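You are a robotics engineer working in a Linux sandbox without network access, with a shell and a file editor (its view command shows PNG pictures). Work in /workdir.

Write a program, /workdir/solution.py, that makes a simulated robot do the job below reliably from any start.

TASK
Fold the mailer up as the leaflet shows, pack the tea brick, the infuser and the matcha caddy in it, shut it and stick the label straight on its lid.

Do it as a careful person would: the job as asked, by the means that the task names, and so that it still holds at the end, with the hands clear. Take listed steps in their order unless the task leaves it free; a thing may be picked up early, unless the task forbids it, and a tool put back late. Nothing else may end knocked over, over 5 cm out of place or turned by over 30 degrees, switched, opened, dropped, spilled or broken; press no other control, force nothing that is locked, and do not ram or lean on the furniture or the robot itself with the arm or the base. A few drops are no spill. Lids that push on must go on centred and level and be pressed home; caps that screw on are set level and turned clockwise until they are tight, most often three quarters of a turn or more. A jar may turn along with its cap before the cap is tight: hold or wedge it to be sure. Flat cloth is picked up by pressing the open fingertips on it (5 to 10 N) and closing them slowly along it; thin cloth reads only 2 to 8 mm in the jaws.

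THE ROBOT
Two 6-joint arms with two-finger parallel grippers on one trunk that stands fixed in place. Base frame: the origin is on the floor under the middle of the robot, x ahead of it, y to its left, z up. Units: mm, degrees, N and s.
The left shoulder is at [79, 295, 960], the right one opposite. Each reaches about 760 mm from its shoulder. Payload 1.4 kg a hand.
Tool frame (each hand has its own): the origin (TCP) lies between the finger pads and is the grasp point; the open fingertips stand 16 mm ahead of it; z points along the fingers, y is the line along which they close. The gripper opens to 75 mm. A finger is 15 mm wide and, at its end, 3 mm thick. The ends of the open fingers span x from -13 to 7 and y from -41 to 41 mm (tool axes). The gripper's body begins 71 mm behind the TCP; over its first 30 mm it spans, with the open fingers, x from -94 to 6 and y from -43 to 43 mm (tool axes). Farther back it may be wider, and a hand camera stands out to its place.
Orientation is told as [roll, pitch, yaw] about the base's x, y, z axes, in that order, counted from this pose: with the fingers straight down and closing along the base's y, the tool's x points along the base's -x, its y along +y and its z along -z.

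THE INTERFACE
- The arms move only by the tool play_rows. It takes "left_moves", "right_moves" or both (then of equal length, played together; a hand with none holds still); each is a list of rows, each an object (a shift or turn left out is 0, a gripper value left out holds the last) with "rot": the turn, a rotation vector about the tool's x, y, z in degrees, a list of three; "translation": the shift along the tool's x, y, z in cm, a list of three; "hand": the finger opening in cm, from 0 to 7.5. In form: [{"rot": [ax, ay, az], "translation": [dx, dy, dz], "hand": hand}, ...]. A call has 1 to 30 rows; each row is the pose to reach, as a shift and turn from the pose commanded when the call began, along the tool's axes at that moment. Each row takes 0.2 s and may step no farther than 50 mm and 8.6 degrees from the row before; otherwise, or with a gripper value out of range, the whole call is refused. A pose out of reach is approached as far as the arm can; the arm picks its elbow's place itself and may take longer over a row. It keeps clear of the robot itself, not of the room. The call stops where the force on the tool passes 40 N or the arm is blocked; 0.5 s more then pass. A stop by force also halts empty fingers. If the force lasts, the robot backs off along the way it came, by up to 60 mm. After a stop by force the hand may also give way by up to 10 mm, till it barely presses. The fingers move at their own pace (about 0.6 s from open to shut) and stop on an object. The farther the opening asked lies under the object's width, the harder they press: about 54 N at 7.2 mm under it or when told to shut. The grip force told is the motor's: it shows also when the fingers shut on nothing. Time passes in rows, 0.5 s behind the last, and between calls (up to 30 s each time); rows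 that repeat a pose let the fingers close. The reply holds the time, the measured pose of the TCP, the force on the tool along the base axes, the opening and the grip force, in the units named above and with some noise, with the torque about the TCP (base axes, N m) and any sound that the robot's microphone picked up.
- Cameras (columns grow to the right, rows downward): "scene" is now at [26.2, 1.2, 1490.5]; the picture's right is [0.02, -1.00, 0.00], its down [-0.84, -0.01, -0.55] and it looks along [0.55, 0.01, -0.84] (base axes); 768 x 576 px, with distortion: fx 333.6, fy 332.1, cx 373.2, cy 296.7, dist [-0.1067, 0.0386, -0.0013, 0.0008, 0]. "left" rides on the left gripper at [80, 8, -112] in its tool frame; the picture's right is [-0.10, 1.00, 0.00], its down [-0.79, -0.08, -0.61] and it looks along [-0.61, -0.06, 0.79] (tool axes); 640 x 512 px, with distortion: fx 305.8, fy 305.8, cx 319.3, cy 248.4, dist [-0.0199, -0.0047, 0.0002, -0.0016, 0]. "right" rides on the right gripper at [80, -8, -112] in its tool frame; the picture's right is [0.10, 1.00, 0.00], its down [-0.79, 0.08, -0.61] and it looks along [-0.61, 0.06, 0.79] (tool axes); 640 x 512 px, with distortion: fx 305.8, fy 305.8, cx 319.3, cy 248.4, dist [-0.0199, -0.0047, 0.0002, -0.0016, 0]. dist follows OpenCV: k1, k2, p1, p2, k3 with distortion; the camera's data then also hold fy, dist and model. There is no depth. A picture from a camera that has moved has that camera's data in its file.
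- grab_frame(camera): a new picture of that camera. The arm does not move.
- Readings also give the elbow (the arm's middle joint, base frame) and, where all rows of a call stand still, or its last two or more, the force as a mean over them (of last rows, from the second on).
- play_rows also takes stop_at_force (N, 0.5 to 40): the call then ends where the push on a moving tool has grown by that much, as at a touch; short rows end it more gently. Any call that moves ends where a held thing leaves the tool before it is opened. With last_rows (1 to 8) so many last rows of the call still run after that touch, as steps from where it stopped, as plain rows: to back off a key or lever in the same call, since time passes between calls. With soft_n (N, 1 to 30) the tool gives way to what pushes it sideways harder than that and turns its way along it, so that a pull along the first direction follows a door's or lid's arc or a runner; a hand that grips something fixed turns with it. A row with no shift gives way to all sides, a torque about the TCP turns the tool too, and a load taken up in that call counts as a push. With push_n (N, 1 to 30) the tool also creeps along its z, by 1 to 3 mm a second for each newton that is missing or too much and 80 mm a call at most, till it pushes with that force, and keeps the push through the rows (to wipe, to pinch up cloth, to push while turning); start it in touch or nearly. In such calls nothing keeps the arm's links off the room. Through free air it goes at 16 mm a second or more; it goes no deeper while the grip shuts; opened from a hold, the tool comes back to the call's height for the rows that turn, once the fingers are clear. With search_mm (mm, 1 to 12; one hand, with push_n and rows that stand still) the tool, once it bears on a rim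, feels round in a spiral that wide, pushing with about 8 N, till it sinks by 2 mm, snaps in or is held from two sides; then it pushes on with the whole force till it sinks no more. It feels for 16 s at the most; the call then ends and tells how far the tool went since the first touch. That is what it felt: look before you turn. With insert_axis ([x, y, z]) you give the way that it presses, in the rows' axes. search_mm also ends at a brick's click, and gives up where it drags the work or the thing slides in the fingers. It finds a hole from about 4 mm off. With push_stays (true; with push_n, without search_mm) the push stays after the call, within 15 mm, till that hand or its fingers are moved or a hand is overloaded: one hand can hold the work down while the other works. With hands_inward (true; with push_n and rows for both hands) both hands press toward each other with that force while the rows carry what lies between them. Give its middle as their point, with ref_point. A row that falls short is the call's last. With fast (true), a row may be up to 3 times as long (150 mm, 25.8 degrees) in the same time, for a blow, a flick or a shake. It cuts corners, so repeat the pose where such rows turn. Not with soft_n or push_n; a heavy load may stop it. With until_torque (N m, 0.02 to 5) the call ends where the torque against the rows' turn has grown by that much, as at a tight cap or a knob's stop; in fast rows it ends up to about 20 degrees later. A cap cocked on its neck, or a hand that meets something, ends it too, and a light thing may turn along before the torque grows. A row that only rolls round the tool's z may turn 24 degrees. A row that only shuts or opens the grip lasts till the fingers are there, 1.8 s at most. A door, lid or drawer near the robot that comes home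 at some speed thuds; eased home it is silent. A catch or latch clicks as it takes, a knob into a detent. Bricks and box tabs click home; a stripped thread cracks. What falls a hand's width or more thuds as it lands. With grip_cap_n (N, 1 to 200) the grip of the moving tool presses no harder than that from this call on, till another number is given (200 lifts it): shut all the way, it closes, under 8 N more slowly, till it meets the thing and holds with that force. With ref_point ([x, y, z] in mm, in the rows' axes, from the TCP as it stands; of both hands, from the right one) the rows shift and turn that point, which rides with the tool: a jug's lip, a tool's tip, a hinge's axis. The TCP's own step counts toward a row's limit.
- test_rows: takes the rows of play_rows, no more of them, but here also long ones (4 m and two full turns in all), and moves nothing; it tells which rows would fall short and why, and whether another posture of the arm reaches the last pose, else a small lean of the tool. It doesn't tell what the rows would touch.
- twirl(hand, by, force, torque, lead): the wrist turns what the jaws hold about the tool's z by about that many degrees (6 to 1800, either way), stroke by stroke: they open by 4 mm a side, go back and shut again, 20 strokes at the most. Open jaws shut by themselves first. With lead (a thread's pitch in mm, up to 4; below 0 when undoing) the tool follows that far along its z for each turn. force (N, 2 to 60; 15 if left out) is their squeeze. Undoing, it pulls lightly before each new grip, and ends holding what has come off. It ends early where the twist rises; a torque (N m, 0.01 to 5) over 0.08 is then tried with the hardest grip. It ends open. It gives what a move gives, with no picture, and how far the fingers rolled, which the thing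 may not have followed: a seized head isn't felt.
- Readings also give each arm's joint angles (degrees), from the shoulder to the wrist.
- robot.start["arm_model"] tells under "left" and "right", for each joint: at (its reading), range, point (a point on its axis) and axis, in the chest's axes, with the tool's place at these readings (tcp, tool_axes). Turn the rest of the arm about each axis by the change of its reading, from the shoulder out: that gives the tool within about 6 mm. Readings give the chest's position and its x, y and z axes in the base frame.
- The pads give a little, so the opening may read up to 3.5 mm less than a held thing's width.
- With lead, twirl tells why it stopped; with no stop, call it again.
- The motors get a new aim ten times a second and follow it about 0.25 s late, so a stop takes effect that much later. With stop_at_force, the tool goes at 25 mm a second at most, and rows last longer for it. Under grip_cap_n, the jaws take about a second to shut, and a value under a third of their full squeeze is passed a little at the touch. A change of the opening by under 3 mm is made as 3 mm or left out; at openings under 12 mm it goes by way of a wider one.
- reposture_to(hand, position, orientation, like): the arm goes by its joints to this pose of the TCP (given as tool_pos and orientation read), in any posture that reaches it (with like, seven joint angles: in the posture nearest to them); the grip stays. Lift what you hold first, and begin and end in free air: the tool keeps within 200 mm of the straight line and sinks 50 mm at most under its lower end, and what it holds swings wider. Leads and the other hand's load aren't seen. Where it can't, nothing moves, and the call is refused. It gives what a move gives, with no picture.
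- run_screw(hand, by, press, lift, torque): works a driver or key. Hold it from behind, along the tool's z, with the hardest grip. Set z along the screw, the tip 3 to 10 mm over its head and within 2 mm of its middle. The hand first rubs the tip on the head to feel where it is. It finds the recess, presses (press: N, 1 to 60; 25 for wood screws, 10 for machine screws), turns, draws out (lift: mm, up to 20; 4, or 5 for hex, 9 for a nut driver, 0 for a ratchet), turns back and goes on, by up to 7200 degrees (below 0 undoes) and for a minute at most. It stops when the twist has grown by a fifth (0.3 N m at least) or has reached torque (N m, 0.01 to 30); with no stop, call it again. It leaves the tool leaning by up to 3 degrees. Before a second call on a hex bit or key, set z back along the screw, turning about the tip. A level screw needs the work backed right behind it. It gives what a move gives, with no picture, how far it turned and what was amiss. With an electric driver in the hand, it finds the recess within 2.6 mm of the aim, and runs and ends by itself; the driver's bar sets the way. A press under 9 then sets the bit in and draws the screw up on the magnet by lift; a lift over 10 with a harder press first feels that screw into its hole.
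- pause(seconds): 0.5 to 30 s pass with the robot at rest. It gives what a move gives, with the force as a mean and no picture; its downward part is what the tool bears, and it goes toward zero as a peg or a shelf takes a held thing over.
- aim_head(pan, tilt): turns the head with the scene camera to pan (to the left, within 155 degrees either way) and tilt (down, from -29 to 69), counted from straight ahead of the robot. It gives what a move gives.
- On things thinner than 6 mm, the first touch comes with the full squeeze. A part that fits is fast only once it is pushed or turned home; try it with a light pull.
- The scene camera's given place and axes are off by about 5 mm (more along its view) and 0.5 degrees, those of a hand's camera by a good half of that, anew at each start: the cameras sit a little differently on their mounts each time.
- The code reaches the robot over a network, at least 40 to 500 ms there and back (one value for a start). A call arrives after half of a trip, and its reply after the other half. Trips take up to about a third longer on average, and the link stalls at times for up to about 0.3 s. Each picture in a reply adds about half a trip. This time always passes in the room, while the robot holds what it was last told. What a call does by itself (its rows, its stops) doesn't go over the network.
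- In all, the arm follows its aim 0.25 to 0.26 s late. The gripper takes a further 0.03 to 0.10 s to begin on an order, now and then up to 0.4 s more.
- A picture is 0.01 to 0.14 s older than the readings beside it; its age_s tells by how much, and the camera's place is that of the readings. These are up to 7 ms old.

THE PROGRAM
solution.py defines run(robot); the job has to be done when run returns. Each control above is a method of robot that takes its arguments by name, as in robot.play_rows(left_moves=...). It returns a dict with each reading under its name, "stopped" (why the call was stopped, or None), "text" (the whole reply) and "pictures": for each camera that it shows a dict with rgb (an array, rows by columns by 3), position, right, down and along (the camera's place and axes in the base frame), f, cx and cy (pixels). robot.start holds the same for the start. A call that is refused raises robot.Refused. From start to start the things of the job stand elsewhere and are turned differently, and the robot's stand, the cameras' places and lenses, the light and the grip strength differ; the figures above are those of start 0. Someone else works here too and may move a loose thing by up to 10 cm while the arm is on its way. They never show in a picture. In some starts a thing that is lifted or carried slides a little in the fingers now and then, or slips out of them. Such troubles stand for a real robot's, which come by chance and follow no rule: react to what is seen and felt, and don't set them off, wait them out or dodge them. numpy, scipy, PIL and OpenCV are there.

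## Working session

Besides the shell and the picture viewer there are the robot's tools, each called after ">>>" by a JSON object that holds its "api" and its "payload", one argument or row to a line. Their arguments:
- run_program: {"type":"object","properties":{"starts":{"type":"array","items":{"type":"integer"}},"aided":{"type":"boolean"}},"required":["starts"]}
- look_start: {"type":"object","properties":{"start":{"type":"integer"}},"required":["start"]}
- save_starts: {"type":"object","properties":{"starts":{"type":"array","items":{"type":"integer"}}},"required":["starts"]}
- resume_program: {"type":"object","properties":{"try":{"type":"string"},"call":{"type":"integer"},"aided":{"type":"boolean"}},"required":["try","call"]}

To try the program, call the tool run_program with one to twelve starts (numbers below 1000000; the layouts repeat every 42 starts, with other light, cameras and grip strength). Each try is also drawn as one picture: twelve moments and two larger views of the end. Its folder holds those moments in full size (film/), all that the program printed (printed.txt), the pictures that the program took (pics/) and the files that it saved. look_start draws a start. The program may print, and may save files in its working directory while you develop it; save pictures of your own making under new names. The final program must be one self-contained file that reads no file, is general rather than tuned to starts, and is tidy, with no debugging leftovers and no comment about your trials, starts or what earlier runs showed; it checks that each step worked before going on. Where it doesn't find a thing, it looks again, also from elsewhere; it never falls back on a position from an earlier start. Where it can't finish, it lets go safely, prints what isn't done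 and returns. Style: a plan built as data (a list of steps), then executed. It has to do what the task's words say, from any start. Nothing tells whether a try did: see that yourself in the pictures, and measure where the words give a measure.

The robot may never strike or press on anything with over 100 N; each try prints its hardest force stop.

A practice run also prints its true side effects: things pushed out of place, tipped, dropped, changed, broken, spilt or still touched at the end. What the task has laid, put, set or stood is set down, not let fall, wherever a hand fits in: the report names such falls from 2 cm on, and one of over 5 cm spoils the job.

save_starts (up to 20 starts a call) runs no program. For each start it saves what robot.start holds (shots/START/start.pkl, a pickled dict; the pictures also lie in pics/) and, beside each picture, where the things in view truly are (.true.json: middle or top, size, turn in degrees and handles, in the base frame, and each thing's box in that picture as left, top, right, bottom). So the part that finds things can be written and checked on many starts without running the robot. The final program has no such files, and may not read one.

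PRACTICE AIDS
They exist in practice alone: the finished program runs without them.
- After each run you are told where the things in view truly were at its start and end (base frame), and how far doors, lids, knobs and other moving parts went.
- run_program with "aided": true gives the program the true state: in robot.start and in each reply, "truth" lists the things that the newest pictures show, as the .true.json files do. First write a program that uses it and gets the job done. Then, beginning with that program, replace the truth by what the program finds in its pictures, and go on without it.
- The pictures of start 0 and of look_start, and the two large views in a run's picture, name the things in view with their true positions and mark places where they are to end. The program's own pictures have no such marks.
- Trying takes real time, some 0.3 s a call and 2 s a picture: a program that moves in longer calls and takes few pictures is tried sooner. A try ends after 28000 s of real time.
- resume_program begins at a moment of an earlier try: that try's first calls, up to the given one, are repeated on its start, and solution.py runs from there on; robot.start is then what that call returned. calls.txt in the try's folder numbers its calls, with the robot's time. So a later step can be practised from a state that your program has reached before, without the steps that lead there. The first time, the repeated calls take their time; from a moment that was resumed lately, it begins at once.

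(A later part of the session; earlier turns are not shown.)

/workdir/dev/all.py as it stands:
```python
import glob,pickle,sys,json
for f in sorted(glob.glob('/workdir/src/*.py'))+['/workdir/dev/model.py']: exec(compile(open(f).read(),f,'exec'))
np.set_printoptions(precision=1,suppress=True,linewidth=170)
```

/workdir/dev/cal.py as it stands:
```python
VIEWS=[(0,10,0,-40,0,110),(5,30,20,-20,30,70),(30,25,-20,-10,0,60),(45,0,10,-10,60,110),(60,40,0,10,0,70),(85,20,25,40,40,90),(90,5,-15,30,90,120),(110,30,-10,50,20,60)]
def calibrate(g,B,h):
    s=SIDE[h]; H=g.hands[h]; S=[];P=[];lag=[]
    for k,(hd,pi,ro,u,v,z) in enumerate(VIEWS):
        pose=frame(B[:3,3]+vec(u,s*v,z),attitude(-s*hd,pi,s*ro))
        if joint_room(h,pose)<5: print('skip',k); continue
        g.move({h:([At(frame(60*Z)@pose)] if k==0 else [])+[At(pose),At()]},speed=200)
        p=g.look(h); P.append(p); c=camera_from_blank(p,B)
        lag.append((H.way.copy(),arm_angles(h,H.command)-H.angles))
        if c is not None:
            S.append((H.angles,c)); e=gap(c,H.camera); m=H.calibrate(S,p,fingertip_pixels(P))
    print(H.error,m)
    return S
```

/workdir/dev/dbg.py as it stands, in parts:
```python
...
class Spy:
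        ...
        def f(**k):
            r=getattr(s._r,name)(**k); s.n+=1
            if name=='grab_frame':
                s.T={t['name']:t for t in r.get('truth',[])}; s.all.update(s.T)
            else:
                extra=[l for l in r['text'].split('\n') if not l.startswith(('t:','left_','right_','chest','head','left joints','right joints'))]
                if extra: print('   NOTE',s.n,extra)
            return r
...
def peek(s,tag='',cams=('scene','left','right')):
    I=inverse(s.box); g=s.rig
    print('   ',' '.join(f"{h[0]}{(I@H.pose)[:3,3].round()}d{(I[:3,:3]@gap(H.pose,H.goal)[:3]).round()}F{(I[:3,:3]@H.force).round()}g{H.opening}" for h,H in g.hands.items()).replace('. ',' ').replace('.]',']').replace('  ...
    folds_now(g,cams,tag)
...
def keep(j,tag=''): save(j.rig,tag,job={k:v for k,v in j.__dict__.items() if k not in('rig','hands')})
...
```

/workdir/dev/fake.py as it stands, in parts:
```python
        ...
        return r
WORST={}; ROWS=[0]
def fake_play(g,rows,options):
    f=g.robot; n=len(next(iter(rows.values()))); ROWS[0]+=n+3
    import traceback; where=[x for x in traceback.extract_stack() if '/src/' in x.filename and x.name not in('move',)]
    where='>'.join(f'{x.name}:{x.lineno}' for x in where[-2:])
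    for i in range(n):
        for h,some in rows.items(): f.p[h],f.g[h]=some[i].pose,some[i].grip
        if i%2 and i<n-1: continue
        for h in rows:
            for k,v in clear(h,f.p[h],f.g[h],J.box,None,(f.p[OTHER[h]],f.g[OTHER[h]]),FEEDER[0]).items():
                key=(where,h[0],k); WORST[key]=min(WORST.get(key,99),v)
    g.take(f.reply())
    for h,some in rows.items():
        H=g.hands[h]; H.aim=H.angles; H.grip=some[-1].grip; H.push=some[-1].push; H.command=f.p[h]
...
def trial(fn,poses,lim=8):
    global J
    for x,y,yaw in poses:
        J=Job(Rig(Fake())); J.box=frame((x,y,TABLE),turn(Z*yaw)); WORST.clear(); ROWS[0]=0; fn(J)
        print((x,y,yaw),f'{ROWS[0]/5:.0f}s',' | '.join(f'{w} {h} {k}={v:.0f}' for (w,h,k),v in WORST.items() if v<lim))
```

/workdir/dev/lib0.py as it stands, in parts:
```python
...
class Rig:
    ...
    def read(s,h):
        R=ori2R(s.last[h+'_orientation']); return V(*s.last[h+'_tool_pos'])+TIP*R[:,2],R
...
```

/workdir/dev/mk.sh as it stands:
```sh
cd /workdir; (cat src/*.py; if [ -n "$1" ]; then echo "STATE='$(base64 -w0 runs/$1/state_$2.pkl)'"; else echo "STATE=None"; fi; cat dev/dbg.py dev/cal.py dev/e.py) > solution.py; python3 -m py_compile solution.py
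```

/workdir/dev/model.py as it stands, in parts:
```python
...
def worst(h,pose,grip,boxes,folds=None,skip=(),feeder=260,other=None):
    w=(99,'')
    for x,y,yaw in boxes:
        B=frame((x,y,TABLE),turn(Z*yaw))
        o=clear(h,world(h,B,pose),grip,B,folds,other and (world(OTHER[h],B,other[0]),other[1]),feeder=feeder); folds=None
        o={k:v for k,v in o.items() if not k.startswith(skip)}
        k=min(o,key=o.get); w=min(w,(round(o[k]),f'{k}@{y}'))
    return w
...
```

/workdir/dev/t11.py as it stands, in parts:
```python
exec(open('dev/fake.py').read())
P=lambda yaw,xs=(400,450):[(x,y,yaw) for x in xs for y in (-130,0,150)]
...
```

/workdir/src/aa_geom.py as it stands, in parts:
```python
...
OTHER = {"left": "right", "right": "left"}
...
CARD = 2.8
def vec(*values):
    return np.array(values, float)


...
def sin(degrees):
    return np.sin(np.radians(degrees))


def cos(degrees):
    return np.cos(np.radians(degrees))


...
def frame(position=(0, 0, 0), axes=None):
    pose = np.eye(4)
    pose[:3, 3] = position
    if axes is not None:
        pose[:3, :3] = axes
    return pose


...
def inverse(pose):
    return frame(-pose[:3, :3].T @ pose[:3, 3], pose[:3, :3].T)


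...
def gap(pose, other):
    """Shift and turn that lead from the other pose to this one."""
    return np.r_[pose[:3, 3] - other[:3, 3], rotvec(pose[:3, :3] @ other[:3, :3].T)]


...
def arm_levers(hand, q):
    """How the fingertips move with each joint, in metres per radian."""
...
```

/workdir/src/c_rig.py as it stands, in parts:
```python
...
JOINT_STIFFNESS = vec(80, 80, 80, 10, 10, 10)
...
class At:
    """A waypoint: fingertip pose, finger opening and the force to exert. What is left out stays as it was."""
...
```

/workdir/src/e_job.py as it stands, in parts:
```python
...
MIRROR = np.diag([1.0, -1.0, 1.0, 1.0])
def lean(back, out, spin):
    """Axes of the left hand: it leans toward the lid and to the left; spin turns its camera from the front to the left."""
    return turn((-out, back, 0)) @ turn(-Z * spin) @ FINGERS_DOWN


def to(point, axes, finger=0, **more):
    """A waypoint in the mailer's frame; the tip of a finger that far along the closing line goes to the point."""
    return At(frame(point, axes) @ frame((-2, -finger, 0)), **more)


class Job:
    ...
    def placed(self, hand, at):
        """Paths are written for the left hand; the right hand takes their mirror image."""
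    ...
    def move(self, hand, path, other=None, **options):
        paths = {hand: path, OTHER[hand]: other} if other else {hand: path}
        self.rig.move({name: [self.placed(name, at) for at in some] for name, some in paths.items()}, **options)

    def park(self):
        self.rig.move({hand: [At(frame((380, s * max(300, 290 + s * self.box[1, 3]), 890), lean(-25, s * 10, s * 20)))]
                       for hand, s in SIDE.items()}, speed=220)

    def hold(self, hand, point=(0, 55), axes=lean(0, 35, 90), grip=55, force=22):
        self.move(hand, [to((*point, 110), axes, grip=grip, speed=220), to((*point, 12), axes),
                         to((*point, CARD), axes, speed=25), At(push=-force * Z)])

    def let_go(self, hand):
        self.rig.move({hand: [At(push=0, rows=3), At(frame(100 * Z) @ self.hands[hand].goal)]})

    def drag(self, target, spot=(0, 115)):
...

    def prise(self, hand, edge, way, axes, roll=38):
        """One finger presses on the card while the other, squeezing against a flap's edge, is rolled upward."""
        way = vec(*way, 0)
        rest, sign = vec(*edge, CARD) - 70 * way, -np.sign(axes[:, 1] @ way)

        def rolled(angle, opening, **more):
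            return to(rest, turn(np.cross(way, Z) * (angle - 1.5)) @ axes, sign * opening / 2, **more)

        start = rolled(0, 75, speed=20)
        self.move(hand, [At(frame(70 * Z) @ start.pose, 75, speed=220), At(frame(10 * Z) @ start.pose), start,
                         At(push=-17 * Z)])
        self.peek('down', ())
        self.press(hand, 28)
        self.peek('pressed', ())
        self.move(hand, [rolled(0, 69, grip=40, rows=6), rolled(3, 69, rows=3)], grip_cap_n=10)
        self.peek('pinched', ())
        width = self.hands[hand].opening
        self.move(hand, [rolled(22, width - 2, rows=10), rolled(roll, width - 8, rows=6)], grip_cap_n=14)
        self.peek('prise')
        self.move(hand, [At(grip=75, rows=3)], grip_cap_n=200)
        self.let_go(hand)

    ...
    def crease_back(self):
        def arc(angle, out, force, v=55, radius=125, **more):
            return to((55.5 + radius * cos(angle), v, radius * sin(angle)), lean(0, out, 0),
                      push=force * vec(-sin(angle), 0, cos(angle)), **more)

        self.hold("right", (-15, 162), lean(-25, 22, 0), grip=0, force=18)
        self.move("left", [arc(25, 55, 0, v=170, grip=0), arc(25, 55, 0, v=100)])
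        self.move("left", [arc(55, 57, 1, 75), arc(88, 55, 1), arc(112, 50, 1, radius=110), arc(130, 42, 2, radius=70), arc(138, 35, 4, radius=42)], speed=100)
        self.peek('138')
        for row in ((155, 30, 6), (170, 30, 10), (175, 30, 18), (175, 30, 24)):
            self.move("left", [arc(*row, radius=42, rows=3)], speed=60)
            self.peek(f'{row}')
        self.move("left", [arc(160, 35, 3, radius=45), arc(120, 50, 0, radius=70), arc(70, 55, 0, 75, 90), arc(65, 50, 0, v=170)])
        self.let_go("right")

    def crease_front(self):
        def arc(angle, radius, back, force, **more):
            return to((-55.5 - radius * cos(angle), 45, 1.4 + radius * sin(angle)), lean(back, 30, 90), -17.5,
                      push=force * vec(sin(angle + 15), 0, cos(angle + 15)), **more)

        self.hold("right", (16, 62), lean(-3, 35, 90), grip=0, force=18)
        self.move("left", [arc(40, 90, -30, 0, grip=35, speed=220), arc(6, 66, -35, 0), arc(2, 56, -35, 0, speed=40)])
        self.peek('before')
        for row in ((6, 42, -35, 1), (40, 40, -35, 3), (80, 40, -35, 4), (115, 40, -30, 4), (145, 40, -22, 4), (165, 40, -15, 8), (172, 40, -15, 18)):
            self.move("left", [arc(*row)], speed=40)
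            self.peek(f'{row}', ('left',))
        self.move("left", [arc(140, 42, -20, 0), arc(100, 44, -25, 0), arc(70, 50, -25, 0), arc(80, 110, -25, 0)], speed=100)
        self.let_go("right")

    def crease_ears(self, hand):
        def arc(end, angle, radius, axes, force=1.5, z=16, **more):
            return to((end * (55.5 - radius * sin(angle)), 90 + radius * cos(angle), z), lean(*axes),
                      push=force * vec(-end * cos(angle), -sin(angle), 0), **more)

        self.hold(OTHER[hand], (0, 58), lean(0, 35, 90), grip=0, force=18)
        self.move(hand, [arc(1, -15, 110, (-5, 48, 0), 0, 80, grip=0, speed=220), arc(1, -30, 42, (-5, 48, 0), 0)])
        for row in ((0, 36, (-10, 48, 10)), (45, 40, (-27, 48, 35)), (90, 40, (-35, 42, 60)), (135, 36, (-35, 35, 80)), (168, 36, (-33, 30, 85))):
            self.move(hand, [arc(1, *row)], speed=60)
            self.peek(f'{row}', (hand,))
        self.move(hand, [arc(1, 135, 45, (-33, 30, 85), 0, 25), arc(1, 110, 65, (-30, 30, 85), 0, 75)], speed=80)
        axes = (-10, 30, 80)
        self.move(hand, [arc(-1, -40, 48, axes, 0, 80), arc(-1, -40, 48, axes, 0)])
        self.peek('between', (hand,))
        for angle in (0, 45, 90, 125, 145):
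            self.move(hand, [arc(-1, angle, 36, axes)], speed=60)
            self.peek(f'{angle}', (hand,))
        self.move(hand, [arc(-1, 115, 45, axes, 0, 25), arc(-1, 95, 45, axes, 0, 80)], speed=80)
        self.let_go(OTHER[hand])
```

>>> {"api": "resume_program", "payload": {
  "try": "031_start1",
  "call": 65,
  "aided": true
}}

```text
start 1: the program ran to its end; ended at 163 s after 28 calls; force stops 0; side effects: to box lid is still touched; to box right inner is still touched; picture: runs/034_start1/film.png
truly, at the start (base frame, mm): mailer middle [392.0, -33.0, 741.0], turned -89.0 degrees; tea brick middle [466.0, 345.0, 755.0], turned -75.0 degrees; mailer inside top [396.0, -33.0, 743.0], turned -89.0 degrees; infuser middle [546.0, 365.0, 757.0], turned -79.0 degrees; matcha caddy middle [386.0, 338.0, 757.0], turned -79.0 degrees; label middle [458.0, -340.0, 815.0], turned -92.0 degrees; label feeder middle [498.0, -341.0, 777.0], turned -92.0 degrees; mailer right inner wall middle [396.0, -215.0, 741.0], turned to 0.0 degrees (shut 90.0, open 0.0); mailer right wall top middle [395.0, -185.0, 741.0], turned to 0.0 degrees (shut 90.0, open 0.0); order tray middle [470.0, 349.0, 744.0], turned -79.0 degrees; mailer right front ear middle [313.0, -149.0, 741.0], turned to -0.0 degrees (shut 90.0, open 0.0); mailer right outer wall middle [395.0, -154.0, 741.0], turned to -0.0 degrees (shut 90.0, open 0.0); mailer right back ear middle [476.0, -146.0, 741.0], turned to 0.0 degrees (shut 90.0, open 0.0); mailer front wall middle [309.0, -35.0, 741.0], turned to 0.0 degrees (shut 90.0, open 0.0)
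truly, at the end (base frame, mm): mailer middle [414.0, -29.0, 742.0], turned -74.0 degrees; tea brick middle [466.0, 345.0, 755.0], turned -75.0 degrees; mailer inside top [417.0, -28.0, 743.0], turned -74.0 degrees; infuser middle [546.0, 365.0, 757.0], turned -79.0 degrees; matcha caddy middle [386.0, 338.0, 757.0], turned -79.0 degrees; label middle [458.0, -340.0, 815.0], turned -92.0 degrees; mailer right inner wall middle [465.0, -204.0, 741.0], turned to 0.9 degrees (shut 90.0, open 0.0); mailer left lid wing middle [429.0, 81.0, 851.0], turned to 11.6 degrees (shut 90.0, open 0.0); mailer right wall top middle [457.0, -175.0, 741.0], turned to -0.7 degrees (shut 90.0, open 0.0); mailer right outer wall middle [448.0, -145.0, 742.0], turned to -0.0 degrees (shut 90.0, open 0.0); mailer lid middle [462.0, -15.0, 850.0], turned to 0.3 degrees (shut 90.0, open 0.0); mailer left back ear middle [436.0, 97.0, 768.0], turned to -7.2 degrees (shut 90.0, open 0.0); mailer right front ear middle [369.0, -161.0, 749.0], turned to 1.2 degrees (shut 90.0, open 0.0); mailer right back ear middle [501.0, -122.0, 768.0], turned to -7.2 degrees (shut 90.0, open 0.0); mailer back wall middle [466.0, -14.0, 769.0], turned to 92.8 degrees (shut 90.0, open 0.0); mailer tuck flap middle [458.0, -16.0, 928.0], turned to -0.0 degrees (shut 90.0, open 0.0)
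truly, parts that move: mailer right inner wall turns from 90 (shut) to 0 (open) degrees: 0 at the start, 0 to 0.9 on the way, 0.9 at the end; mailer right wall top turns from 90 (shut) to 0 (open) degrees: 0 at the start, -0.8 to 0.4 on the way, -0.7 at the end; mailer right front ear turns from 90 (shut) to 0 (open) degrees: -0 at the start, -0 to 1.3 on the way, 1.2 at the end; mailer right outer wall turns from 90 (shut) to 0 (open) degrees: -0 at the start, -0 to 1 on the way, -0 at the end; mailer right back ear turns from 90 (shut) to 0 (open) degrees: 0 at the start, -18.6 to 0.1 on the way, -7.2 at the end; mailer front wall turns from 90 (shut) to 0 (open) degrees: 0 at the start, 0 to 14.8 on the way, 14.8 at the end; mailer left inner wall turns from 90 (shut) to 0 (open) degrees: -0 at the start, -0 to -0 on the way, -0 at the end; mailer left wall top turns from 90 (shut) to 0 (open) degrees: 0.2 at the start, 0.2 to 0.2 on the way, 0.2 at the end
```

```bash
cd /workdir && dev/l | cut -c1-220 | sed 's/ r\[.*//'
```

```text
== runs/034_start1
    l[16 54 38]d[-10 -1 10]F[-1 4 8]g0.0
69 138 4 1 f=15 b=138 lbe=-3 lw=12 rbe=-4 (414, -29, 741, 16, 0)
    l[113 77 68]d[-2 2 -1]F[-6 2 0]g0.0
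71 rel f=15 b=69 lw=12 (414, -29, 742, 16, 0)
    l[15 57 37]d[-11  2  9]F[0 5 9]g0.0
74 138 4 1 f=15 b=139 lbe=-4 lw=12 rbe=-4 (414, -29, 741, 16, 0)
    l[116 75 67]d[ 0 0 -1]F[-1 -0 -1]g0.0
76 rel f=15 b=74 lw=12 (414, -29, 742, 16, 0)
    l[16 50 37]d[-11 -5  9]F[-1 3 7]g0.0
80 138 4 25 f=15 b=138 lbe=-6 lw=12 rbe=-6 (414, -29, 741, 16, 0)
    l[116 76 69]d[1 1 0]F[-5 1 0]g0.0
82 rel f=15 b=80 lw=12 (414, -29, 742, 16, 0)
    l[11 57 31]d[-6 2 20]F[ 1 9 18]g0.0
85 165 8 3 f=15 b=143 lbe=-12 lw=12 rbe=-12 (414, -29, 741, 16, 0)
    l[116 76 68]d[ 0 1 -1]F[-8 1 2]g0.0
87 rel f=15 b=82 lbe=-3 lw=12 rbe=-3 (414, -29, 742, 16, 0)
    l[ 9 56 27]d[-7 1 23]F[ 2 7 26]g0.0
90 175 14 3 b=146 lbe=-19 lw=12 rbe=-19 (414, -29, 741, 16, 0)
    l[115 77 68]d[-1 2 -1]F[-9 2 3]g0.0
92 rel f=15 b=84 lbe=-7 lw=12 rbe=-7 (414, -29, 742, 16, 0)
```

```bash
cd /workdir && python3 - <<'E'
s=open('src/e_job.py').read()
a=s.index('''        self.move("left", [arc(55, 57, 1, 75)'''); b=s.index('''        self.move("left", [arc(160, 35, 3''')
s=s[:a]+'''        self.move("left", [arc(55, 57, 1, 75), arc(88, 55, 1), arc(112, 50, 1, radius=110), arc(130, 42, 2, radius=60),
                           arc(138, 35, 4, radius=38), arc(175, 30, 14, radius=38, speed=40), At(rows=30)], speed=100)
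        self.peek('shut', ('left',))
'''+s[b:]
s=s.replace('''        self.move(hand, [to((*point, 110), axes, grip=grip, speed=220), to((*point, 12), axes),
''','''        self.move(hand, [to((point[0] - 45, max(point[1], 170), 110), axes, grip=grip, speed=220),
                         to((point[0] - 12, point[1] + 15, 70), axes), to((*point, 12), axes),
''')
s=s.replace('self.hold("right", (16, 62), lean(-3, 35, 90)','self.hold("right", (14, 62), lean(-12, 35, 90)').replace('(0, 58), lean(0, 35, 90)','(0, 58), lean(-8, 35, 90)')
s=s.replace('''        self.rig.move({hand: [At(push=0, rows=3), At(frame(100 * Z) @ self.hands[hand].goal)]})
''','''        self.move(hand, [At(push=0, rows=4), self.shifted(hand, (-12, 15, 70)), self.shifted(hand, (-45, 100, 110))])

    def shifted(self, hand, shift, **more):
        mirror = np.eye(4) if hand == "left" else MIRROR
        return At(frame(shift) @ mirror @ inverse(self.box) @ self.hands[hand].goal @ mirror, **more)
''')
s=s.replace("(145, 40, -22, 4), (165, 40, -15, 8), (172, 40, -15, 18))","(138, 40, -22, 4), (175, 40, -15, 14))")
s=s.replace('''        self.move("left", [arc(140, 42, -20, 0)''','''        self.move("left", [At(rows=25), arc(140, 42, -20, 0)''')
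open('src/e_job.py','w').write(s)
s=open('dev/fake.py').read()
s=s.replace("J.box,None,(f.p","J.box,J.folds or None,(f.p").replace("                key=(where","                if '/' in k and not any(w in k for w in WATCH): continue\n                key=(where").replace("WORST={};","WORST={}; WATCH=['lid','tuck','wing'];")
open('dev/fake.py','w').write(s)
E
cat > dev/e.py <<'E'
def go(j):
    j.crease_back(); j.locate(); keep(j,'back')
    if j.folds['lid']>8: return
    j.crease_front(); j.locate(); keep(j,'front')
    if j.folds['front']<70: return
    j.crease_ears('left'); j.locate(); j.peek(); keep(j,'ears')
E
python3 - <<'E'
exec(open('/workdir/dev/fake.py').read())
trial(lambda j:(j.folds.update(back=90),j.crease_front(),j.park(),j.crease_ears('left'),j.park()),[(415,-29,16),(415,120,20)])
E
sh dev/mk.sh 031_start1 65
```

```text
(415, -29, 16) 65s crease_front:137 l plate=6 | crease_ears:153 l lid/slide=8 | crease_ears:153 l left wing/slide=5
(415, 120, 20) 65s crease_front:137 l plate=4 | crease_ears:153 l lid/slide=8 | crease_ears:153 l left wing/slide=5
```

>>> {"api": "resume_program", "payload": {
  "try": "031_start1",
  "call": 65,
  "aided": true
}}

```text
start 1: the program ran to its end; ended at 171 s after 31 calls; force stops 0; side effects: none; picture: runs/035_start1/film.png
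truly, at the start (base frame, mm): mailer middle [392.0, -33.0, 741.0], turned -89.0 degrees; tea brick middle [466.0, 345.0, 755.0], turned -75.0 degrees; mailer inside top [396.0, -33.0, 743.0], turned -89.0 degrees; infuser middle [546.0, 365.0, 757.0], turned -79.0 degrees; matcha caddy middle [386.0, 338.0, 757.0], turned -79.0 degrees; label middle [458.0, -340.0, 815.0], turned -92.0 degrees; label feeder middle [498.0, -341.0, 777.0], turned -92.0 degrees; mailer right inner wall middle [396.0, -215.0, 741.0], turned to 0.0 degrees (shut 90.0, open 0.0); mailer right wall top middle [395.0, -185.0, 741.0], turned to 0.0 degrees (shut 90.0, open 0.0); order tray middle [470.0, 349.0, 744.0], turned -79.0 degrees; mailer right front ear middle [313.0, -149.0, 741.0], turned to -0.0 degrees (shut 90.0, open 0.0); mailer right outer wall middle [395.0, -154.0, 741.0], turned to -0.0 degrees (shut 90.0, open 0.0); mailer right back ear middle [476.0, -146.0, 741.0], turned to 0.0 degrees (shut 90.0, open 0.0); mailer front wall middle [309.0, -35.0, 741.0], turned to 0.0 degrees (shut 90.0, open 0.0)
truly, at the end (base frame, mm): mailer middle [444.0, -19.0, 741.0], turned -90.0 degrees; tea brick middle [466.0, 345.0, 755.0], turned -75.0 degrees; mailer inside top [448.0, -19.0, 743.0], turned -90.0 degrees; infuser middle [546.0, 365.0, 757.0], turned -79.0 degrees; matcha caddy middle [386.0, 338.0, 757.0], turned -79.0 degrees; label middle [458.0, -340.0, 815.0], turned -92.0 degrees; label feeder middle [498.0, -341.0, 777.0], turned -92.0 degrees; order tray middle [470.0, 349.0, 744.0], turned -79.0 degrees; mailer right inner wall middle [442.0, -201.0, 742.0], turned to 0.8 degrees (shut 90.0, open 0.0); mailer left inner wall middle [445.0, 163.0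, 742.0], turned to -0.0 degrees (shut 90.0, open 0.0); mailer right wall top middle [443.0, -171.0, 742.0], turned to -0.8 degrees (shut 90.0, open 0.0); mailer right lid wing middle [493.0, -121.0, 851.0], turned to 0.0 degrees (shut 90.0, open 0.0); mailer right front ear middle [363.0, -132.0, 751.0], turned to 1.2 degrees (shut 90.0, open 0.0); mailer left wall top middle [445.0, 133.0, 742.0], turned to 0.1 degrees (shut 90.0, open 0.0); mailer right outer wall middle [443.0, -140.0, 742.0], turned to 0.1 degrees (shut 90.0, open 0.0); mailer left lid wing middle [490.0, 82.0, 851.0], turned to 11.6 degrees (shut 90.0, open 0.0)
truly, parts that move: mailer right inner wall turns from 90 (shut) to 0 (open) degrees: 0 at the start, 0 to 0.9 on the way, 0.8 at the end; mailer right wall top turns from 90 (shut) to 0 (open) degrees: 0 at the start, -0.8 to 0.4 on the way, -0.8 at the end; mailer right front ear turns from 90 (shut) to 0 (open) degrees: -0 at the start, -0 to 1.3 on the way, 1.2 at the end; mailer right outer wall turns from 90 (shut) to 0 (open) degrees: -0 at the start, -0.1 to 1 on the way, 0.1 at the end; mailer right back ear turns from 90 (shut) to 0 (open) degrees: 0 at the start, -37.1 to 0.1 on the way, -37 at the end; mailer front wall turns from 90 (shut) to 0 (open) degrees: 0 at the start, 0 to 44.6 on the way, 20.8 at the end; mailer left inner wall turns from 90 (shut) to 0 (open) degrees: -0 at the start, -0 to -0 on the way, -0 at the end; mailer left wall top turns from 90 (shut) to 0 (open) degrees: 0.2 at the start, 0.1 to 0.2 on the way, 0.1 at the end
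```

```bash
cd /workdir && dev/l | cut -c1-220 | sed 's/ r\[.*//'
```

```text
== runs/035_start1
    l[ 4 56 14]d[-16  1 11]F[ 2 4 21]g0.0
70 shut f=15 b=162 lbe=-75 lw=12 (414, -29, 741, 16, 0)
74 locate f=15 b=94 lw=12 (414, -29, 742, 16, 0)
SAVED 74 back t=137 real=54
    l[-99 48 14]d[-2 2 0]F[-3 1 5]g35.0
79 before f=15 b=94 rbe=-37 (414, -29, 741, 16, 0)
    l[-83 49 17]d[0 3 1]F[-2 2 -2]g35.0
81 (6, 42, -35, 1) f=16 b=94 rbe=-37 (414, -29, 741, 16, 0)
    l[-71 48 36]d[ 1 3 -1]F[-3 1 -6]g35.4
83 (40, 40, -35, 3) f=39 b=94 rbe=-37 (414, -29, 741, 16, 0)
    l[-47 64 40]d[ 2 18 -11]F[-2 -0 -6]g35.4
85 (80, 40, -35, 4) f=45 b=93 rbe=-37 (428, -22, 741, 8, 0)
    l[-34 71 26]d[-11 25 -21]F[-6 5 -0]g35.4
87 (115, 40, -30, 4) f=39 b=92 rbe=-37 (438, -19, 741, 3, 0)
    l[-34 76  9]d[-24 31 -27]F[-8 7 3]g35.4
89 (138, 40, -22, 4) f=24 b=92 rbe=-37 (444, -19, 741, 0, 0)
    l[-38 75  3]d[-39 31 -8]F[-10  5 30]g37.1
91 (175, 40, -15, 14) f=27 b=92 rbe=-37 (444, -19, 741, 0, 0)
96 locate f=21 b=92 lw=12 (444, -19, 741, 0, 0)
SAVED 96 front t=171 real=126
```

```bash
cd /workdir && dev/l | grep -o ' r\[.*'; ls runs/035_start1/pics | tr '\n' ' '; ls runs/035_start1/film
```

```text
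 r[ -16 -163  2]d[-3 -1 -2]F[-1 -2 22]g0.0
 r[ 6 -63  2]d[-7 -3 -2]F[-1 0 23]g0.0
 r[ 7 -63  2]d[-7 -3 -2]F[-2 -1 23]g0.0
 r[ 7 -63  2]d[-7 -3 -2]F[-3 -1 24]g0.0
 r[ 11 -61  2]d[-3 -1 -2]F[-2 -1 22]g0.0
 r[ 15 -61  2]d[ 1 -0 -2]F[-1 -0 20]g0.0
 r[ 17 -61  2]d[ 3 -1 -2]F[-1 0 20]g0.0
 r[ 17 -61  2]d[ 3 -1 -2]F[-1 0 20]g0.0
088_scene.json 088_scene.png 095_left.json 095_left.png 100_scene.json 100_scene.png 104_scene.json 104_scene.png 105_left.json 105_left.png 106_right.json 106_right.png 108_left.json 108_left.png 110_left.json 110_left.png 112_left.json 112_left.png 114_left.json 114_left.png 117_left.json 117_left.png 119_left.json 119_left.png 125_scene.json 125_scene.png 00_110s.png
01_110s.png
02_117s.png
03_123s.png
04_131s.png
05_137s.png
06_146s.png
07_146s.png
08_154s.png
09_163s.png
10_171s.png
11_171s.png
```

View /workdir/runs/035_start1/film.png

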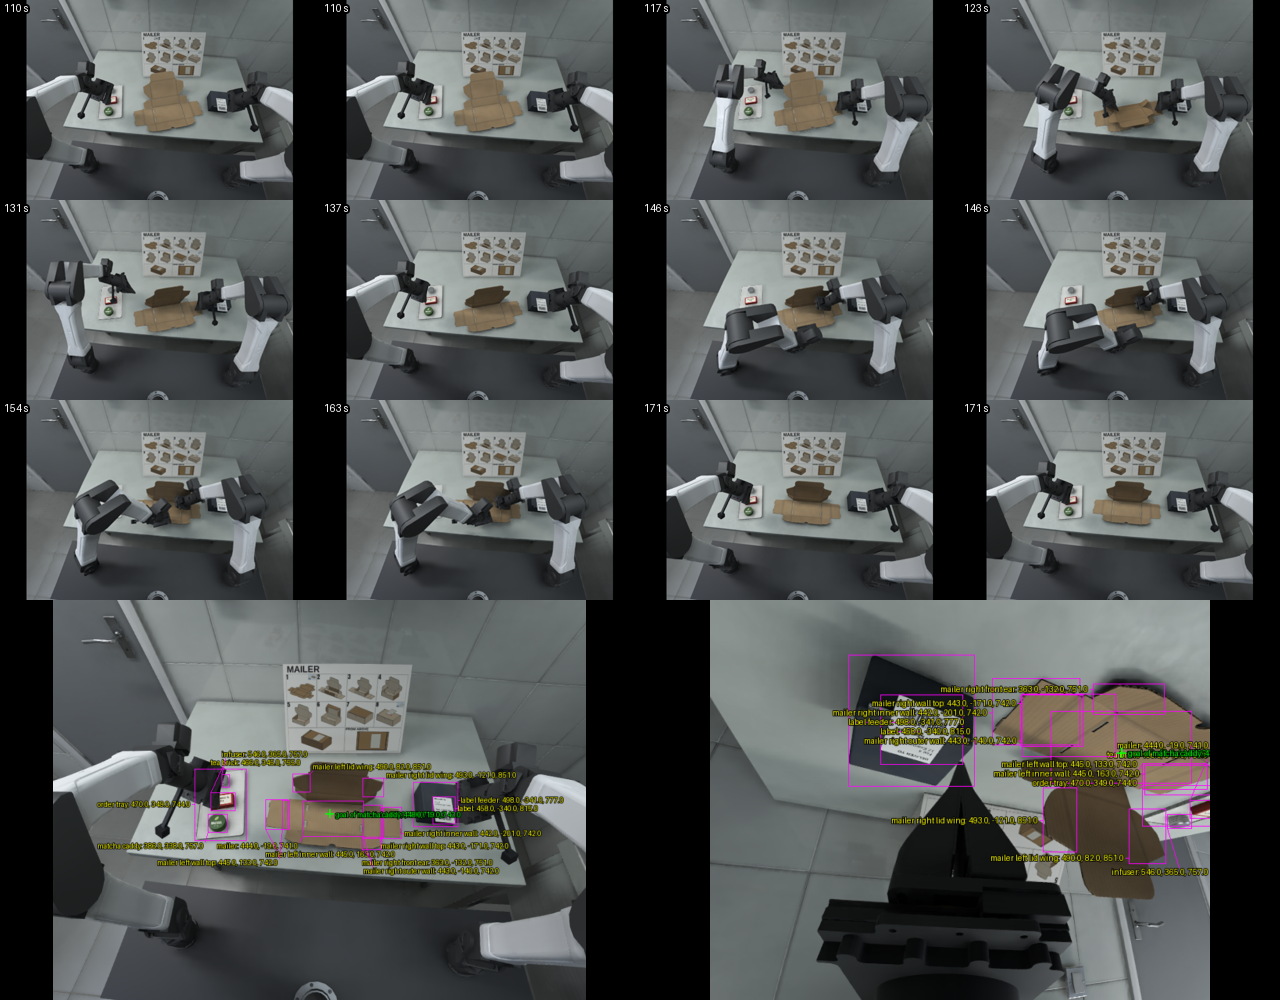

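```bash
cd /workdir && python3 - <<'E'
s=open('src/e_job.py').read()
s=s.replace('''arc(138, 35, 4, radius=38), arc(175, 30, 14, radius=38, speed=40), At(rows=30)], speed=100)
''','''arc(140, 35, 4, radius=38), At(rows=2)], speed=100)
        self.bear("left", vec(-0.45, 0, -0.9), 11)
''')
s=s.replace('''    def prise(self''','''    def bear(self, hand, way, travel):
        """Pushes harder and harder till the fingers have gone that far, then lets the crease settle."""
        arm, way = self.hands[hand], self.placed(hand, At(push=way)).push
        start = arm.pose
        for _ in range(12):
            self.rig.move({hand: [At(push=arm.push + 2 * way)]})
            print('   bear', arm.push, arm.force, gap(arm.pose, start)[:3] @ way)
            if gap(arm.pose, start)[:3] @ way > travel or np.linalg.norm(arm.force) > 31:
                break
        self.rig.move({hand: [At(push=arm.push - 4 * way), At(rows=22)]})

    def prise(self''')
a=s.index("    def crease_front(self):"); b=s.index("    def crease_ears")
s=s[:a]+'''    def crease_front(self):
        def arc(angle, radius, back, force, **more):
            return to((-55.5 - radius * cos(angle), 34, 1.4 + radius * sin(angle)), lean(back, 30 + angle / 14, 90), -17.5,
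                      push=force * vec(sin(angle + 10), 0, cos(angle + 10)), **more)

        self.hold("right", (14, 12), lean(-12, 46, 90), grip=0, force=21)
        self.move("left", [arc(40, 90, -30, 0, grip=35, speed=220), arc(6, 66, -35, 0), arc(3, 56, -35, 0, speed=40)])
        self.peek('before', ('left',))
        for row in ((6, 42, -35, 1), (40, 42, -35, 4), (80, 42, -35, 5), (115, 42, -30, 5), (142, 40, -22, 5)):
            self.braced("left", [arc(*row)], speed=40)
            self.peek(f'{row}', ('left',))
        self.bear("left", vec(0.45, 0, -0.9), 10)
        self.peek('borne', ('left',))
        self.braced("left", [arc(140, 42, -20, 0), arc(100, 44, -25, 0), arc(70, 50, -25, 0), arc(80, 110, -25, 0)], speed=100)
        self.let_go("right")

'''+s[b:]
s=s.replace('''    def park(self):''','''    def braced(self, hand, path, **options):
        """The other hand, which holds the mailer down, takes up the level part of the push."""
        down = self.hands[OTHER[hand]].push * Z
        self.move(hand, path, [At() if at.push is None else At(push=down + at.push * (-0.7, 0.7, 0)) for at in path], **options)

    def park(self):''')
open('src/e_job.py','w').write(s)
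E
python3 - <<'E'
exec(open('/workdir/dev/fake.py').read())
Job.bear=lambda *a:None
trial(lambda j:(j.folds.update(back=90),j.crease_front(),j.park()),[(415,-29,16),(415,120,20)],15)
E
sh dev/mk.sh 031_start1 65
```

```text
(415, -29, 16) 25s crease_front:153>hold:49 r J6=10 | crease_front:153>hold:49 r right wing/body=12 | crease_front:153>hold:49 r back/slide=12 | crease_front:153>hold:49 r lid/body=11 | crease_front:154 l plate=7 | crease_front:157>braced:42 l plate=13 | crease_front:157>braced:42 r lid/body=11 | crease_front:157>braced:42 r right wing/body=12 | crease_front:161>braced:42 l arm=15 | crease_front:161>braced:42 r lid/body=11 | crease_front:161>braced:42 r right wing/body=12 | crease_front:161>braced:42 r arm=15 | crease_front:162>let_go:54 r lid/body=11 | crease_front:162>let_go:54 r right wing/body=12
(415, 120, 20) 25s crease_front:153>hold:49 r lid/body=11 | crease_front:153>hold:49 r right wing/body=12 | crease_front:153>hold:49 r back/slide=12 | crease_front:154 l J3=14 | crease_front:154 l plate=7 | crease_front:157>braced:42 l J3=14 | crease_front:157>braced:42 l plate=13 | crease_front:157>braced:42 r lid/body=11 | crease_front:157>braced:42 r right wing/body=12 | crease_front:161>braced:42 l arm=15 | crease_front:161>braced:42 r lid/body=11 | crease_front:161>braced:42 r right wing/body=12 | crease_front:161>braced:42 r arm=15 | crease_front:162>let_go:54 r lid/body=11 | crease_front:162>let_go:54 r right wing/body=12
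```

>>> {"api": "resume_program", "payload": {
  "try": "031_start1",
  "call": 65,
  "aided": true
}}

```text
start 1: the program ran to its end; ended at 175 s after 36 calls; force stops 0; side effects: none; picture: runs/036_start1/film.png
truly, at the start (base frame, mm): mailer middle [392.0, -33.0, 741.0], turned -89.0 degrees; tea brick middle [466.0, 345.0, 755.0], turned -75.0 degrees; mailer inside top [396.0, -33.0, 743.0], turned -89.0 degrees; infuser middle [546.0, 365.0, 757.0], turned -79.0 degrees; matcha caddy middle [386.0, 338.0, 757.0], turned -79.0 degrees; label middle [458.0, -340.0, 815.0], turned -92.0 degrees; label feeder middle [498.0, -341.0, 777.0], turned -92.0 degrees; mailer right inner wall middle [396.0, -215.0, 741.0], turned to 0.0 degrees (shut 90.0, open 0.0); mailer right wall top middle [395.0, -185.0, 741.0], turned to 0.0 degrees (shut 90.0, open 0.0); order tray middle [470.0, 349.0, 744.0], turned -79.0 degrees; mailer right front ear middle [313.0, -149.0, 741.0], turned to -0.0 degrees (shut 90.0, open 0.0); mailer right outer wall middle [395.0, -154.0, 741.0], turned to -0.0 degrees (shut 90.0, open 0.0); mailer right back ear middle [476.0, -146.0, 741.0], turned to 0.0 degrees (shut 90.0, open 0.0); mailer front wall middle [309.0, -35.0, 741.0], turned to 0.0 degrees (shut 90.0, open 0.0)
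truly, at the end (base frame, mm): mailer middle [417.0, -26.0, 741.0], turned -75.0 degrees; tea brick middle [466.0, 345.0, 755.0], turned -75.0 degrees; mailer inside top [421.0, -25.0, 743.0], turned -75.0 degrees; infuser middle [546.0, 365.0, 757.0], turned -79.0 degrees; matcha caddy middle [386.0, 338.0, 757.0], turned -79.0 degrees; label middle [458.0, -340.0, 815.0], turned -92.0 degrees; label feeder middle [498.0, -341.0, 777.0], turned -92.0 degrees; order tray middle [470.0, 349.0, 744.0], turned -79.0 degrees; mailer left inner wall middle [370.0, 150.0, 742.0], turned to -0.0 degrees (shut 90.0, open 0.0); mailer right front ear middle [379.0, -155.0, 763.0], turned to 1.2 degrees (shut 90.0, open 0.0); mailer right inner wall middle [464.0, -202.0, 742.0], turned to 0.7 degrees (shut 90.0, open 0.0); mailer left lid wing middle [448.0, 87.0, 851.0], turned to 11.6 degrees (shut 90.0, open 0.0); mailer right wall top middle [456.0, -173.0, 742.0], turned to -0.7 degrees (shut 90.0, open 0.0); mailer left wall top middle [378.0, 120.0, 742.0], turned to 0.1 degrees (shut 90.0, open 0.0); mailer right outer wall middle [448.0, -143.0, 742.0], turned to 0.6 degrees (shut 90.0, open 0.0); mailer left back ear middle [449.0, 100.0, 767.0], turned to -12.8 degrees (shut 90.0, open 0.0)
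truly, parts that move: mailer right inner wall turns from 90 (shut) to 0 (open) degrees: 0 at the start, 0 to 0.9 on the way, 0.7 at the end; mailer right wall top turns from 90 (shut) to 0 (open) degrees: 0 at the start, -0.8 to 0.4 on the way, -0.7 at the end; mailer right front ear turns from 90 (shut) to 0 (open) degrees: -0 at the start, -0 to 1.3 on the way, 1.2 at the end; mailer right outer wall turns from 90 (shut) to 0 (open) degrees: -0 at the start, -0.1 to 1 on the way, 0.6 at the end; mailer right back ear turns from 90 (shut) to 0 (open) degrees: 0 at the start, -28.8 to 0.1 on the way, -12.8 at the end; mailer front wall turns from 90 (shut) to 0 (open) degrees: 0 at the start, 0 to 103.1 on the way, 54.1 at the end; mailer left inner wall turns from 90 (shut) to 0 (open) degrees: -0 at the start, -0 to -0 on the way, -0 at the end; mailer left wall top turns from 90 (shut) to 0 (open) degrees: 0.2 at the start, 0.1 to 0.2 on the way, 0.1 at the end
```

```bash
cd /workdir && dev/l | cut -c1-220 | sed 's/ r\[.*//'
```

```text
== runs/036_start1
   bear [-3.3 -1.  -4.9] [ 1.8  4.2 10.2] 2.485636173239387
   bear [-4.2 -1.2 -6.7] [ 3.5  1.9 10. ] 4.385494470061806
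   bear [-5.1 -1.5 -8.5] [ 4.2  1.9 12.2] 7.2235866966498
   bear [ -5.9  -1.7 -10.3] [ 2.4  2.3 13.2] 9.376845238620769
   bear [ -6.8  -1.9 -12.1] [ 4.1  1.5 15.2] 11.414425639712368
    l[ 8 56 28]d[-20  1  3]F[ 3 0 11]g0.0
75 shut f=15 b=148 lbe=-29 lw=12 rbe=-29 (414, -29, 741, 16, 0)
79 locate f=15 b=88 lw=12 (414, -29, 742, 16, 0)
SAVED 79 back t=139 real=63
    l[-97 34 14]d[-0 -1 -0]F[-1 2 3]g35.0
82 before f=15 b=87 rbe=-13 (414, -28, 741, 17, 0)
    l[-84 33 17]d[-1 -2 1]F[-2 0 1]g35.0
84 (6, 42, -35, 1) f=16 b=87 rbe=-13 (414, -28, 741, 17, 0)
    l[-69 34 43]d[ 4 -2 4]F[-2 -5 -4]g35.4
86 (40, 42, -35, 4) f=45 b=87 rbe=-13 (414, -28, 741, 17, 0)
    l[-51 35 52]d[-2 -1 -1]F[-3 -4 -2]g35.4
88 (80, 42, -35, 5) f=70 b=87 rbe=-13 (414, -28, 741, 17, 0)
    l[-33 35 42]d[-11 -0 -7]F[-7 2 8]g35.4
90 (115, 42, -30, 5) f=96 b=87 lw=12 rbe=-13 (414, -28, 741, 17, 0)
    l[-32 32 29]d[-24 -3 -5]F[-10  3  7]g35.4
92 (142, 40, -22, 5) f=103 b=87 lbe=-13 rbe=-13 (414, -28, 741, 17, 0)
   bear [ 3.1  0.9 -6.2] [-9.7  0.8 10.6] 3.7500339139659045
   bear [ 4.   1.1 -8. ] [-4.7 -1.6  3.5] 8.040262160441078
   bear [ 4.9  1.4 -9.8] [-6.2 -2.8  6.5] 18.172119015267963
    l[-35 48  8]d[-27 13 -26]F[-4 -1 3]g35.4
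97 borne f=76 b=86 lbe=-13 rbe=-13 (416, -27, 741, 16, 0)
101 locate f=54 b=85 lbe=-13 lw=12 (417, -26, 741, 15, 0)
SAVED 101 front t=174 real=138
```

```bash
cd /workdir && python3 - <<'E'
s=open('src/e_job.py').read()
s=s.replace('''    def park(self):''','''    def steer(self, hand, path, speed=50):
        """Pushes along a path, learning from each lag what force the card takes."""
        arm, extra, last = self.hands[hand], np.zeros(3), path[0].push
        to_box = self.placed(hand, At(push=0)) and (self.box @ (np.eye(4) if hand == "left" else MIRROR))[:3, :3].T
        for at in path:
            extra, last = Rotation.align_vectors([at.push], [last])[0].apply(extra), at.push
            for _ in range(3):
                self.braced(hand, [At(at.pose, at.grip, at.push + extra)], speed=speed)
                lag, levers = gap(arm.goal, arm.pose)[:3], arm_levers(hand, arm.angles)
                more = 0.7 * np.linalg.solve(1000 * levers / JOINT_STIFFNESS @ levers.T + np.eye(3), lag)
                print('      steer', (to_box @ lag).round(), (at.push + extra), to_box @ arm.force)
                extra += to_box @ more * min(1, 2.5 / np.linalg.norm(more))
                if np.linalg.norm(lag) < 6:
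                    break
            self.peek('', (hand,))

    def park(self):''')
a=s.index("        for row in ((6, 42, -35, 1)"); b=s.index('''        self.bear("left", vec(0.45''')
s=s[:a]+'''        self.move("left", [arc(6, 42, -35, 1)], speed=40)
        self.steer("left", [arc(angle, 43, -35, 5) for angle in (40, 65, 85, 105, 125, 143)])
'''+s[b:]
s=s.replace("[arc(140, 42, -20, 0), arc(100, 44, -25, 0), arc(70, 50, -25, 0), arc(80, 110, -25, 0)]","[arc(130, 44, -35, 1), arc(100, 44, -33, 0), arc(70, 50, -30, 0), arc(80, 110, -25, 0)]")
open('src/e_job.py','w').write(s)
E
sed -i '/crease_back/d' dev/e.py
sh dev/mk.sh 036_start1 79
```

```text
(no output)
```

>>> {"api": "resume_program", "payload": {
  "try": "036_start1",
  "call": 79,
  "aided": true
}}

```text
start 1: the program ran to its end; ended at 161 s after 18 calls; force stops 0; side effects: to box is still touched; to box front is still touched; picture: runs/037_start1/film.png
truly, at the start (base frame, mm): mailer middle [392.0, -33.0, 741.0], turned -89.0 degrees; tea brick middle [466.0, 345.0, 755.0], turned -75.0 degrees; mailer inside top [396.0, -33.0, 743.0], turned -89.0 degrees; infuser middle [546.0, 365.0, 757.0], turned -79.0 degrees; matcha caddy middle [386.0, 338.0, 757.0], turned -79.0 degrees; label middle [458.0, -340.0, 815.0], turned -92.0 degrees; label feeder middle [498.0, -341.0, 777.0], turned -92.0 degrees; mailer right inner wall middle [396.0, -215.0, 741.0], turned to 0.0 degrees (shut 90.0, open 0.0); mailer right wall top middle [395.0, -185.0, 741.0], turned to 0.0 degrees (shut 90.0, open 0.0); order tray middle [470.0, 349.0, 744.0], turned -79.0 degrees; mailer right front ear middle [313.0, -149.0, 741.0], turned to -0.0 degrees (shut 90.0, open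 0.0); mailer right outer wall middle [395.0, -154.0, 741.0], turned to -0.0 degrees (shut 90.0, open 0.0); mailer right back ear middle [476.0, -146.0, 741.0], turned to 0.0 degrees (shut 90.0, open 0.0); mailer front wall middle [309.0, -35.0, 741.0], turned to 0.0 degrees (shut 90.0, open 0.0)
truly, at the end (base frame, mm): mailer middle [426.0, -26.0, 742.0], turned -77.0 degrees; tea brick middle [466.0, 345.0, 755.0], turned -75.0 degrees; mailer inside top [430.0, -25.0, 743.0], turned -77.0 degrees; infuser middle [546.0, 365.0, 757.0], turned -79.0 degrees; matcha caddy middle [386.0, 338.0, 757.0], turned -79.0 degrees; label middle [458.0, -340.0, 815.0], turned -92.0 degrees; mailer front wall middle [362.0, -41.0, 767.0], turned to 66.2 degrees (shut 90.0, open 0.0); mailer back wall middle [482.0, -13.0, 769.0], turned to 85.2 degrees (shut 90.0, open 0.0); mailer left front ear middle [336.0, 70.0, 766.0], turned to 0.0 degrees (shut 90.0, open 0.0); mailer right outer wall middle [454.0, -144.0, 742.0], turned to 0.1 degrees (shut 90.0, open 0.0); mailer left outer wall middle [398.0, 92.0, 742.0], turned to 0.0 degrees (shut 90.0, open 0.0); mailer lid middle [488.0, -11.0, 850.0], turned to 1.1 degrees (shut 90.0, open 0.0); mailer right front ear middle [389.0, -152.0, 766.0], turned to 1.2 degrees (shut 90.0, open 0.0); mailer right back ear middle [514.0, -122.0, 767.0], turned to -12.8 degrees (shut 90.0, open 0.0); mailer left wall top middle [391.0, 122.0, 742.0], turned to 0.1 degrees (shut 90.0, open 0.0); mailer right wall top middle [461.0, -174.0, 742.0], turned to -0.7 degrees (shut 90.0, open 0.0)
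truly, parts that move: mailer right inner wall turns from 90 (shut) to 0 (open) degrees: 0 at the start, 0 to 0.9 on the way, 0.8 at the end; mailer right wall top turns from 90 (shut) to 0 (open) degrees: 0 at the start, -0.8 to 0.4 on the way, -0.7 at the end; mailer right front ear turns from 90 (shut) to 0 (open) degrees: -0 at the start, -0 to 1.3 on the way, 1.2 at the end; mailer right outer wall turns from 90 (shut) to 0 (open) degrees: -0 at the start, -0.1 to 1 on the way, 0.1 at the end; mailer right back ear turns from 90 (shut) to 0 (open) degrees: 0 at the start, -28.8 to 0.1 on the way, -12.8 at the end; mailer front wall turns from 90 (shut) to 0 (open) degrees: 0 at the start, 0 to 107.8 on the way, 66.2 at the end; mailer left inner wall turns from 90 (shut) to 0 (open) degrees: -0 at the start, -0 to -0 on the way, -0 at the end; mailer left wall top turns from 90 (shut) to 0 (open) degrees: 0.2 at the start, 0.1 to 0.2 on the way, 0.1 at the end
```

```bash
cd /workdir && dev/l | cut -c1-220 | sed 's/ r\[.*//'
```

```text
== runs/037_start1
    l[-100  35  14]d[-2 -0 -1]F[-3 4 4]g35.0
82 before f=15 b=87 rbe=-13 (414, -28, 741, 17, 0)
      steer [-6.  1. -5.] [3.8 0.  3.2] [-3.4 -2.1 -3.5]
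      steer [-5.  1. -5.] [ 3.3 -0.1  2.7] [-3.1 -4.8 -5.8]
      steer [-5.  1. -5.] [ 2.8 -0.2  2.2] [-1.8 -3.5 -3.5]
    l[-69 34 44]d[ 5 -1 5]F[-2 -4 -4]g35.4
87  f=46 b=87 rbe=-13 (414, -28, 741, 17, 0)
      steer [6. 1. 4.] [ 2.8 -0.2  0.7] [-4.6 -2.9 -4.3]
      steer [3. 1. 2.] [3.3 0.1 1.2] [-2.7 -5.3 -5.3]
    l[-62 34 49]d[-3 -1 -2]F[-3 -5 -5]g35.4
90  f=55 b=87 rbe=-13 (414, -28, 741, 17, 0)
      steer [5. 1. 2.] [3.8 0.3 0.2] [-5.3 -3.7  1.3]
    l[-50 35 53]d[-5 -1 -2]F[-5 -4 1]g35.4
92  f=70 b=87 rbe=-13 (414, -28, 741, 17, 0)
      steer [ 5. -0.  0.] [ 4.3  0.3 -1.4] [-6.5  2.2  4.2]
    l[-35 36 53]d[-5 0 -0]F[-6 2 4]g35.4
94  f=93 b=87 lw=12 rbe=-13 (414, -28, 741, 17, 0)
      steer [14. -4. 13.] [ 4.2 -0.2 -3.6] [-6.3 -0.7  5.7]
      steer [13. -5. 12.] [ 5.6 -0.2 -2.8] [-9.  -0.9  5.8]
   NOTE 97 ['stops so far: 1', 'stopped in row 1 (right hand): the arm was blocked (hand on something outside); the commanded pose is now the measured one']
Traceback (most recent call last):
  File "solution.py", line 545, in move
    self.rig.move({name: [self.placed(name, at) for at in some] for name, some in paths.items()}, **options)
    ~~~~~~~~~~~~~^^^^^^^^^^^^^^^^^^^^^^^^^^^^^^^^^^^^^^^^^^^^^^^^^^^^^^^^^^^^^^^^^^^^^^^^^^^^^^^^^^^^^^^^^^^
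  File "solution.py", line 469, in move
    self.play({name: some[first:first + 30] for name, some in rows.items()}, options)
    ~~~~~~~~~^^^^^^^^^^^^^^^^^^^^^^^^^^^^^^^^^^^^^^^^^^^^^^^^^^^^^^^^^^^^^^^^^^^^^^^^
  File "solution.py", line 499, in play
    raise Trouble(self.reply["stopped"] or [l for l in self.reply["text"].split("\n") if "out of reach" in l][0])
<run_path>.Trouble: stopped in row 1 (right hand): the arm was blocked (hand on something outside); the commanded pose is now the measured one
```

```bash
cd /workdir && python3 - <<'E'
exec(open('/workdir/dev/all.py').read())
BX=[(415,-60,16),(415,120,16)]
res=[]
P=to((-20,36,24),lean(-35,38,90),-17.5).pose
P2=to((-50,36,44),lean(-35,36,90),-17.5).pose
for pt in ((15,20),(25,20),(35,20),(20,35),(30,35)):
  for back in (-24,-18,-12):
   for out in (20,26,32):
    for spin in (70,90):
        p=to((*pt,CARD),lean(back,out,spin)).pose
        w=min(worst('right',p,0,BX,dict(back=90,front=f),skip=('base/f',),other=(o,35)) for f,o in ((100,P2),(125,P),(150,P)))
        res.append((w,pt,back,out,spin))
for r in sorted(res,reverse=True)[:8]: print(r)
E
```

```text
((7, 'front/fa@-60'), (20, 35), -12, 26, 90)
((6, 'front/fa@-60'), (20, 35), -12, 32, 90)
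((4, 'lid/body@-60'), (25, 20), -12, 32, 90)
((4, 'front/slide@-60'), (30, 35), -18, 26, 90)
((3, 'front/slide@-60'), (25, 20), -18, 32, 90)
((3, 'front/fa@-60'), (20, 35), -18, 26, 90)
((3, 'arm@-60'), (30, 35), -18, 20, 90)
((2, 'front/fa@-60'), (15, 20), -12, 32, 90)
```

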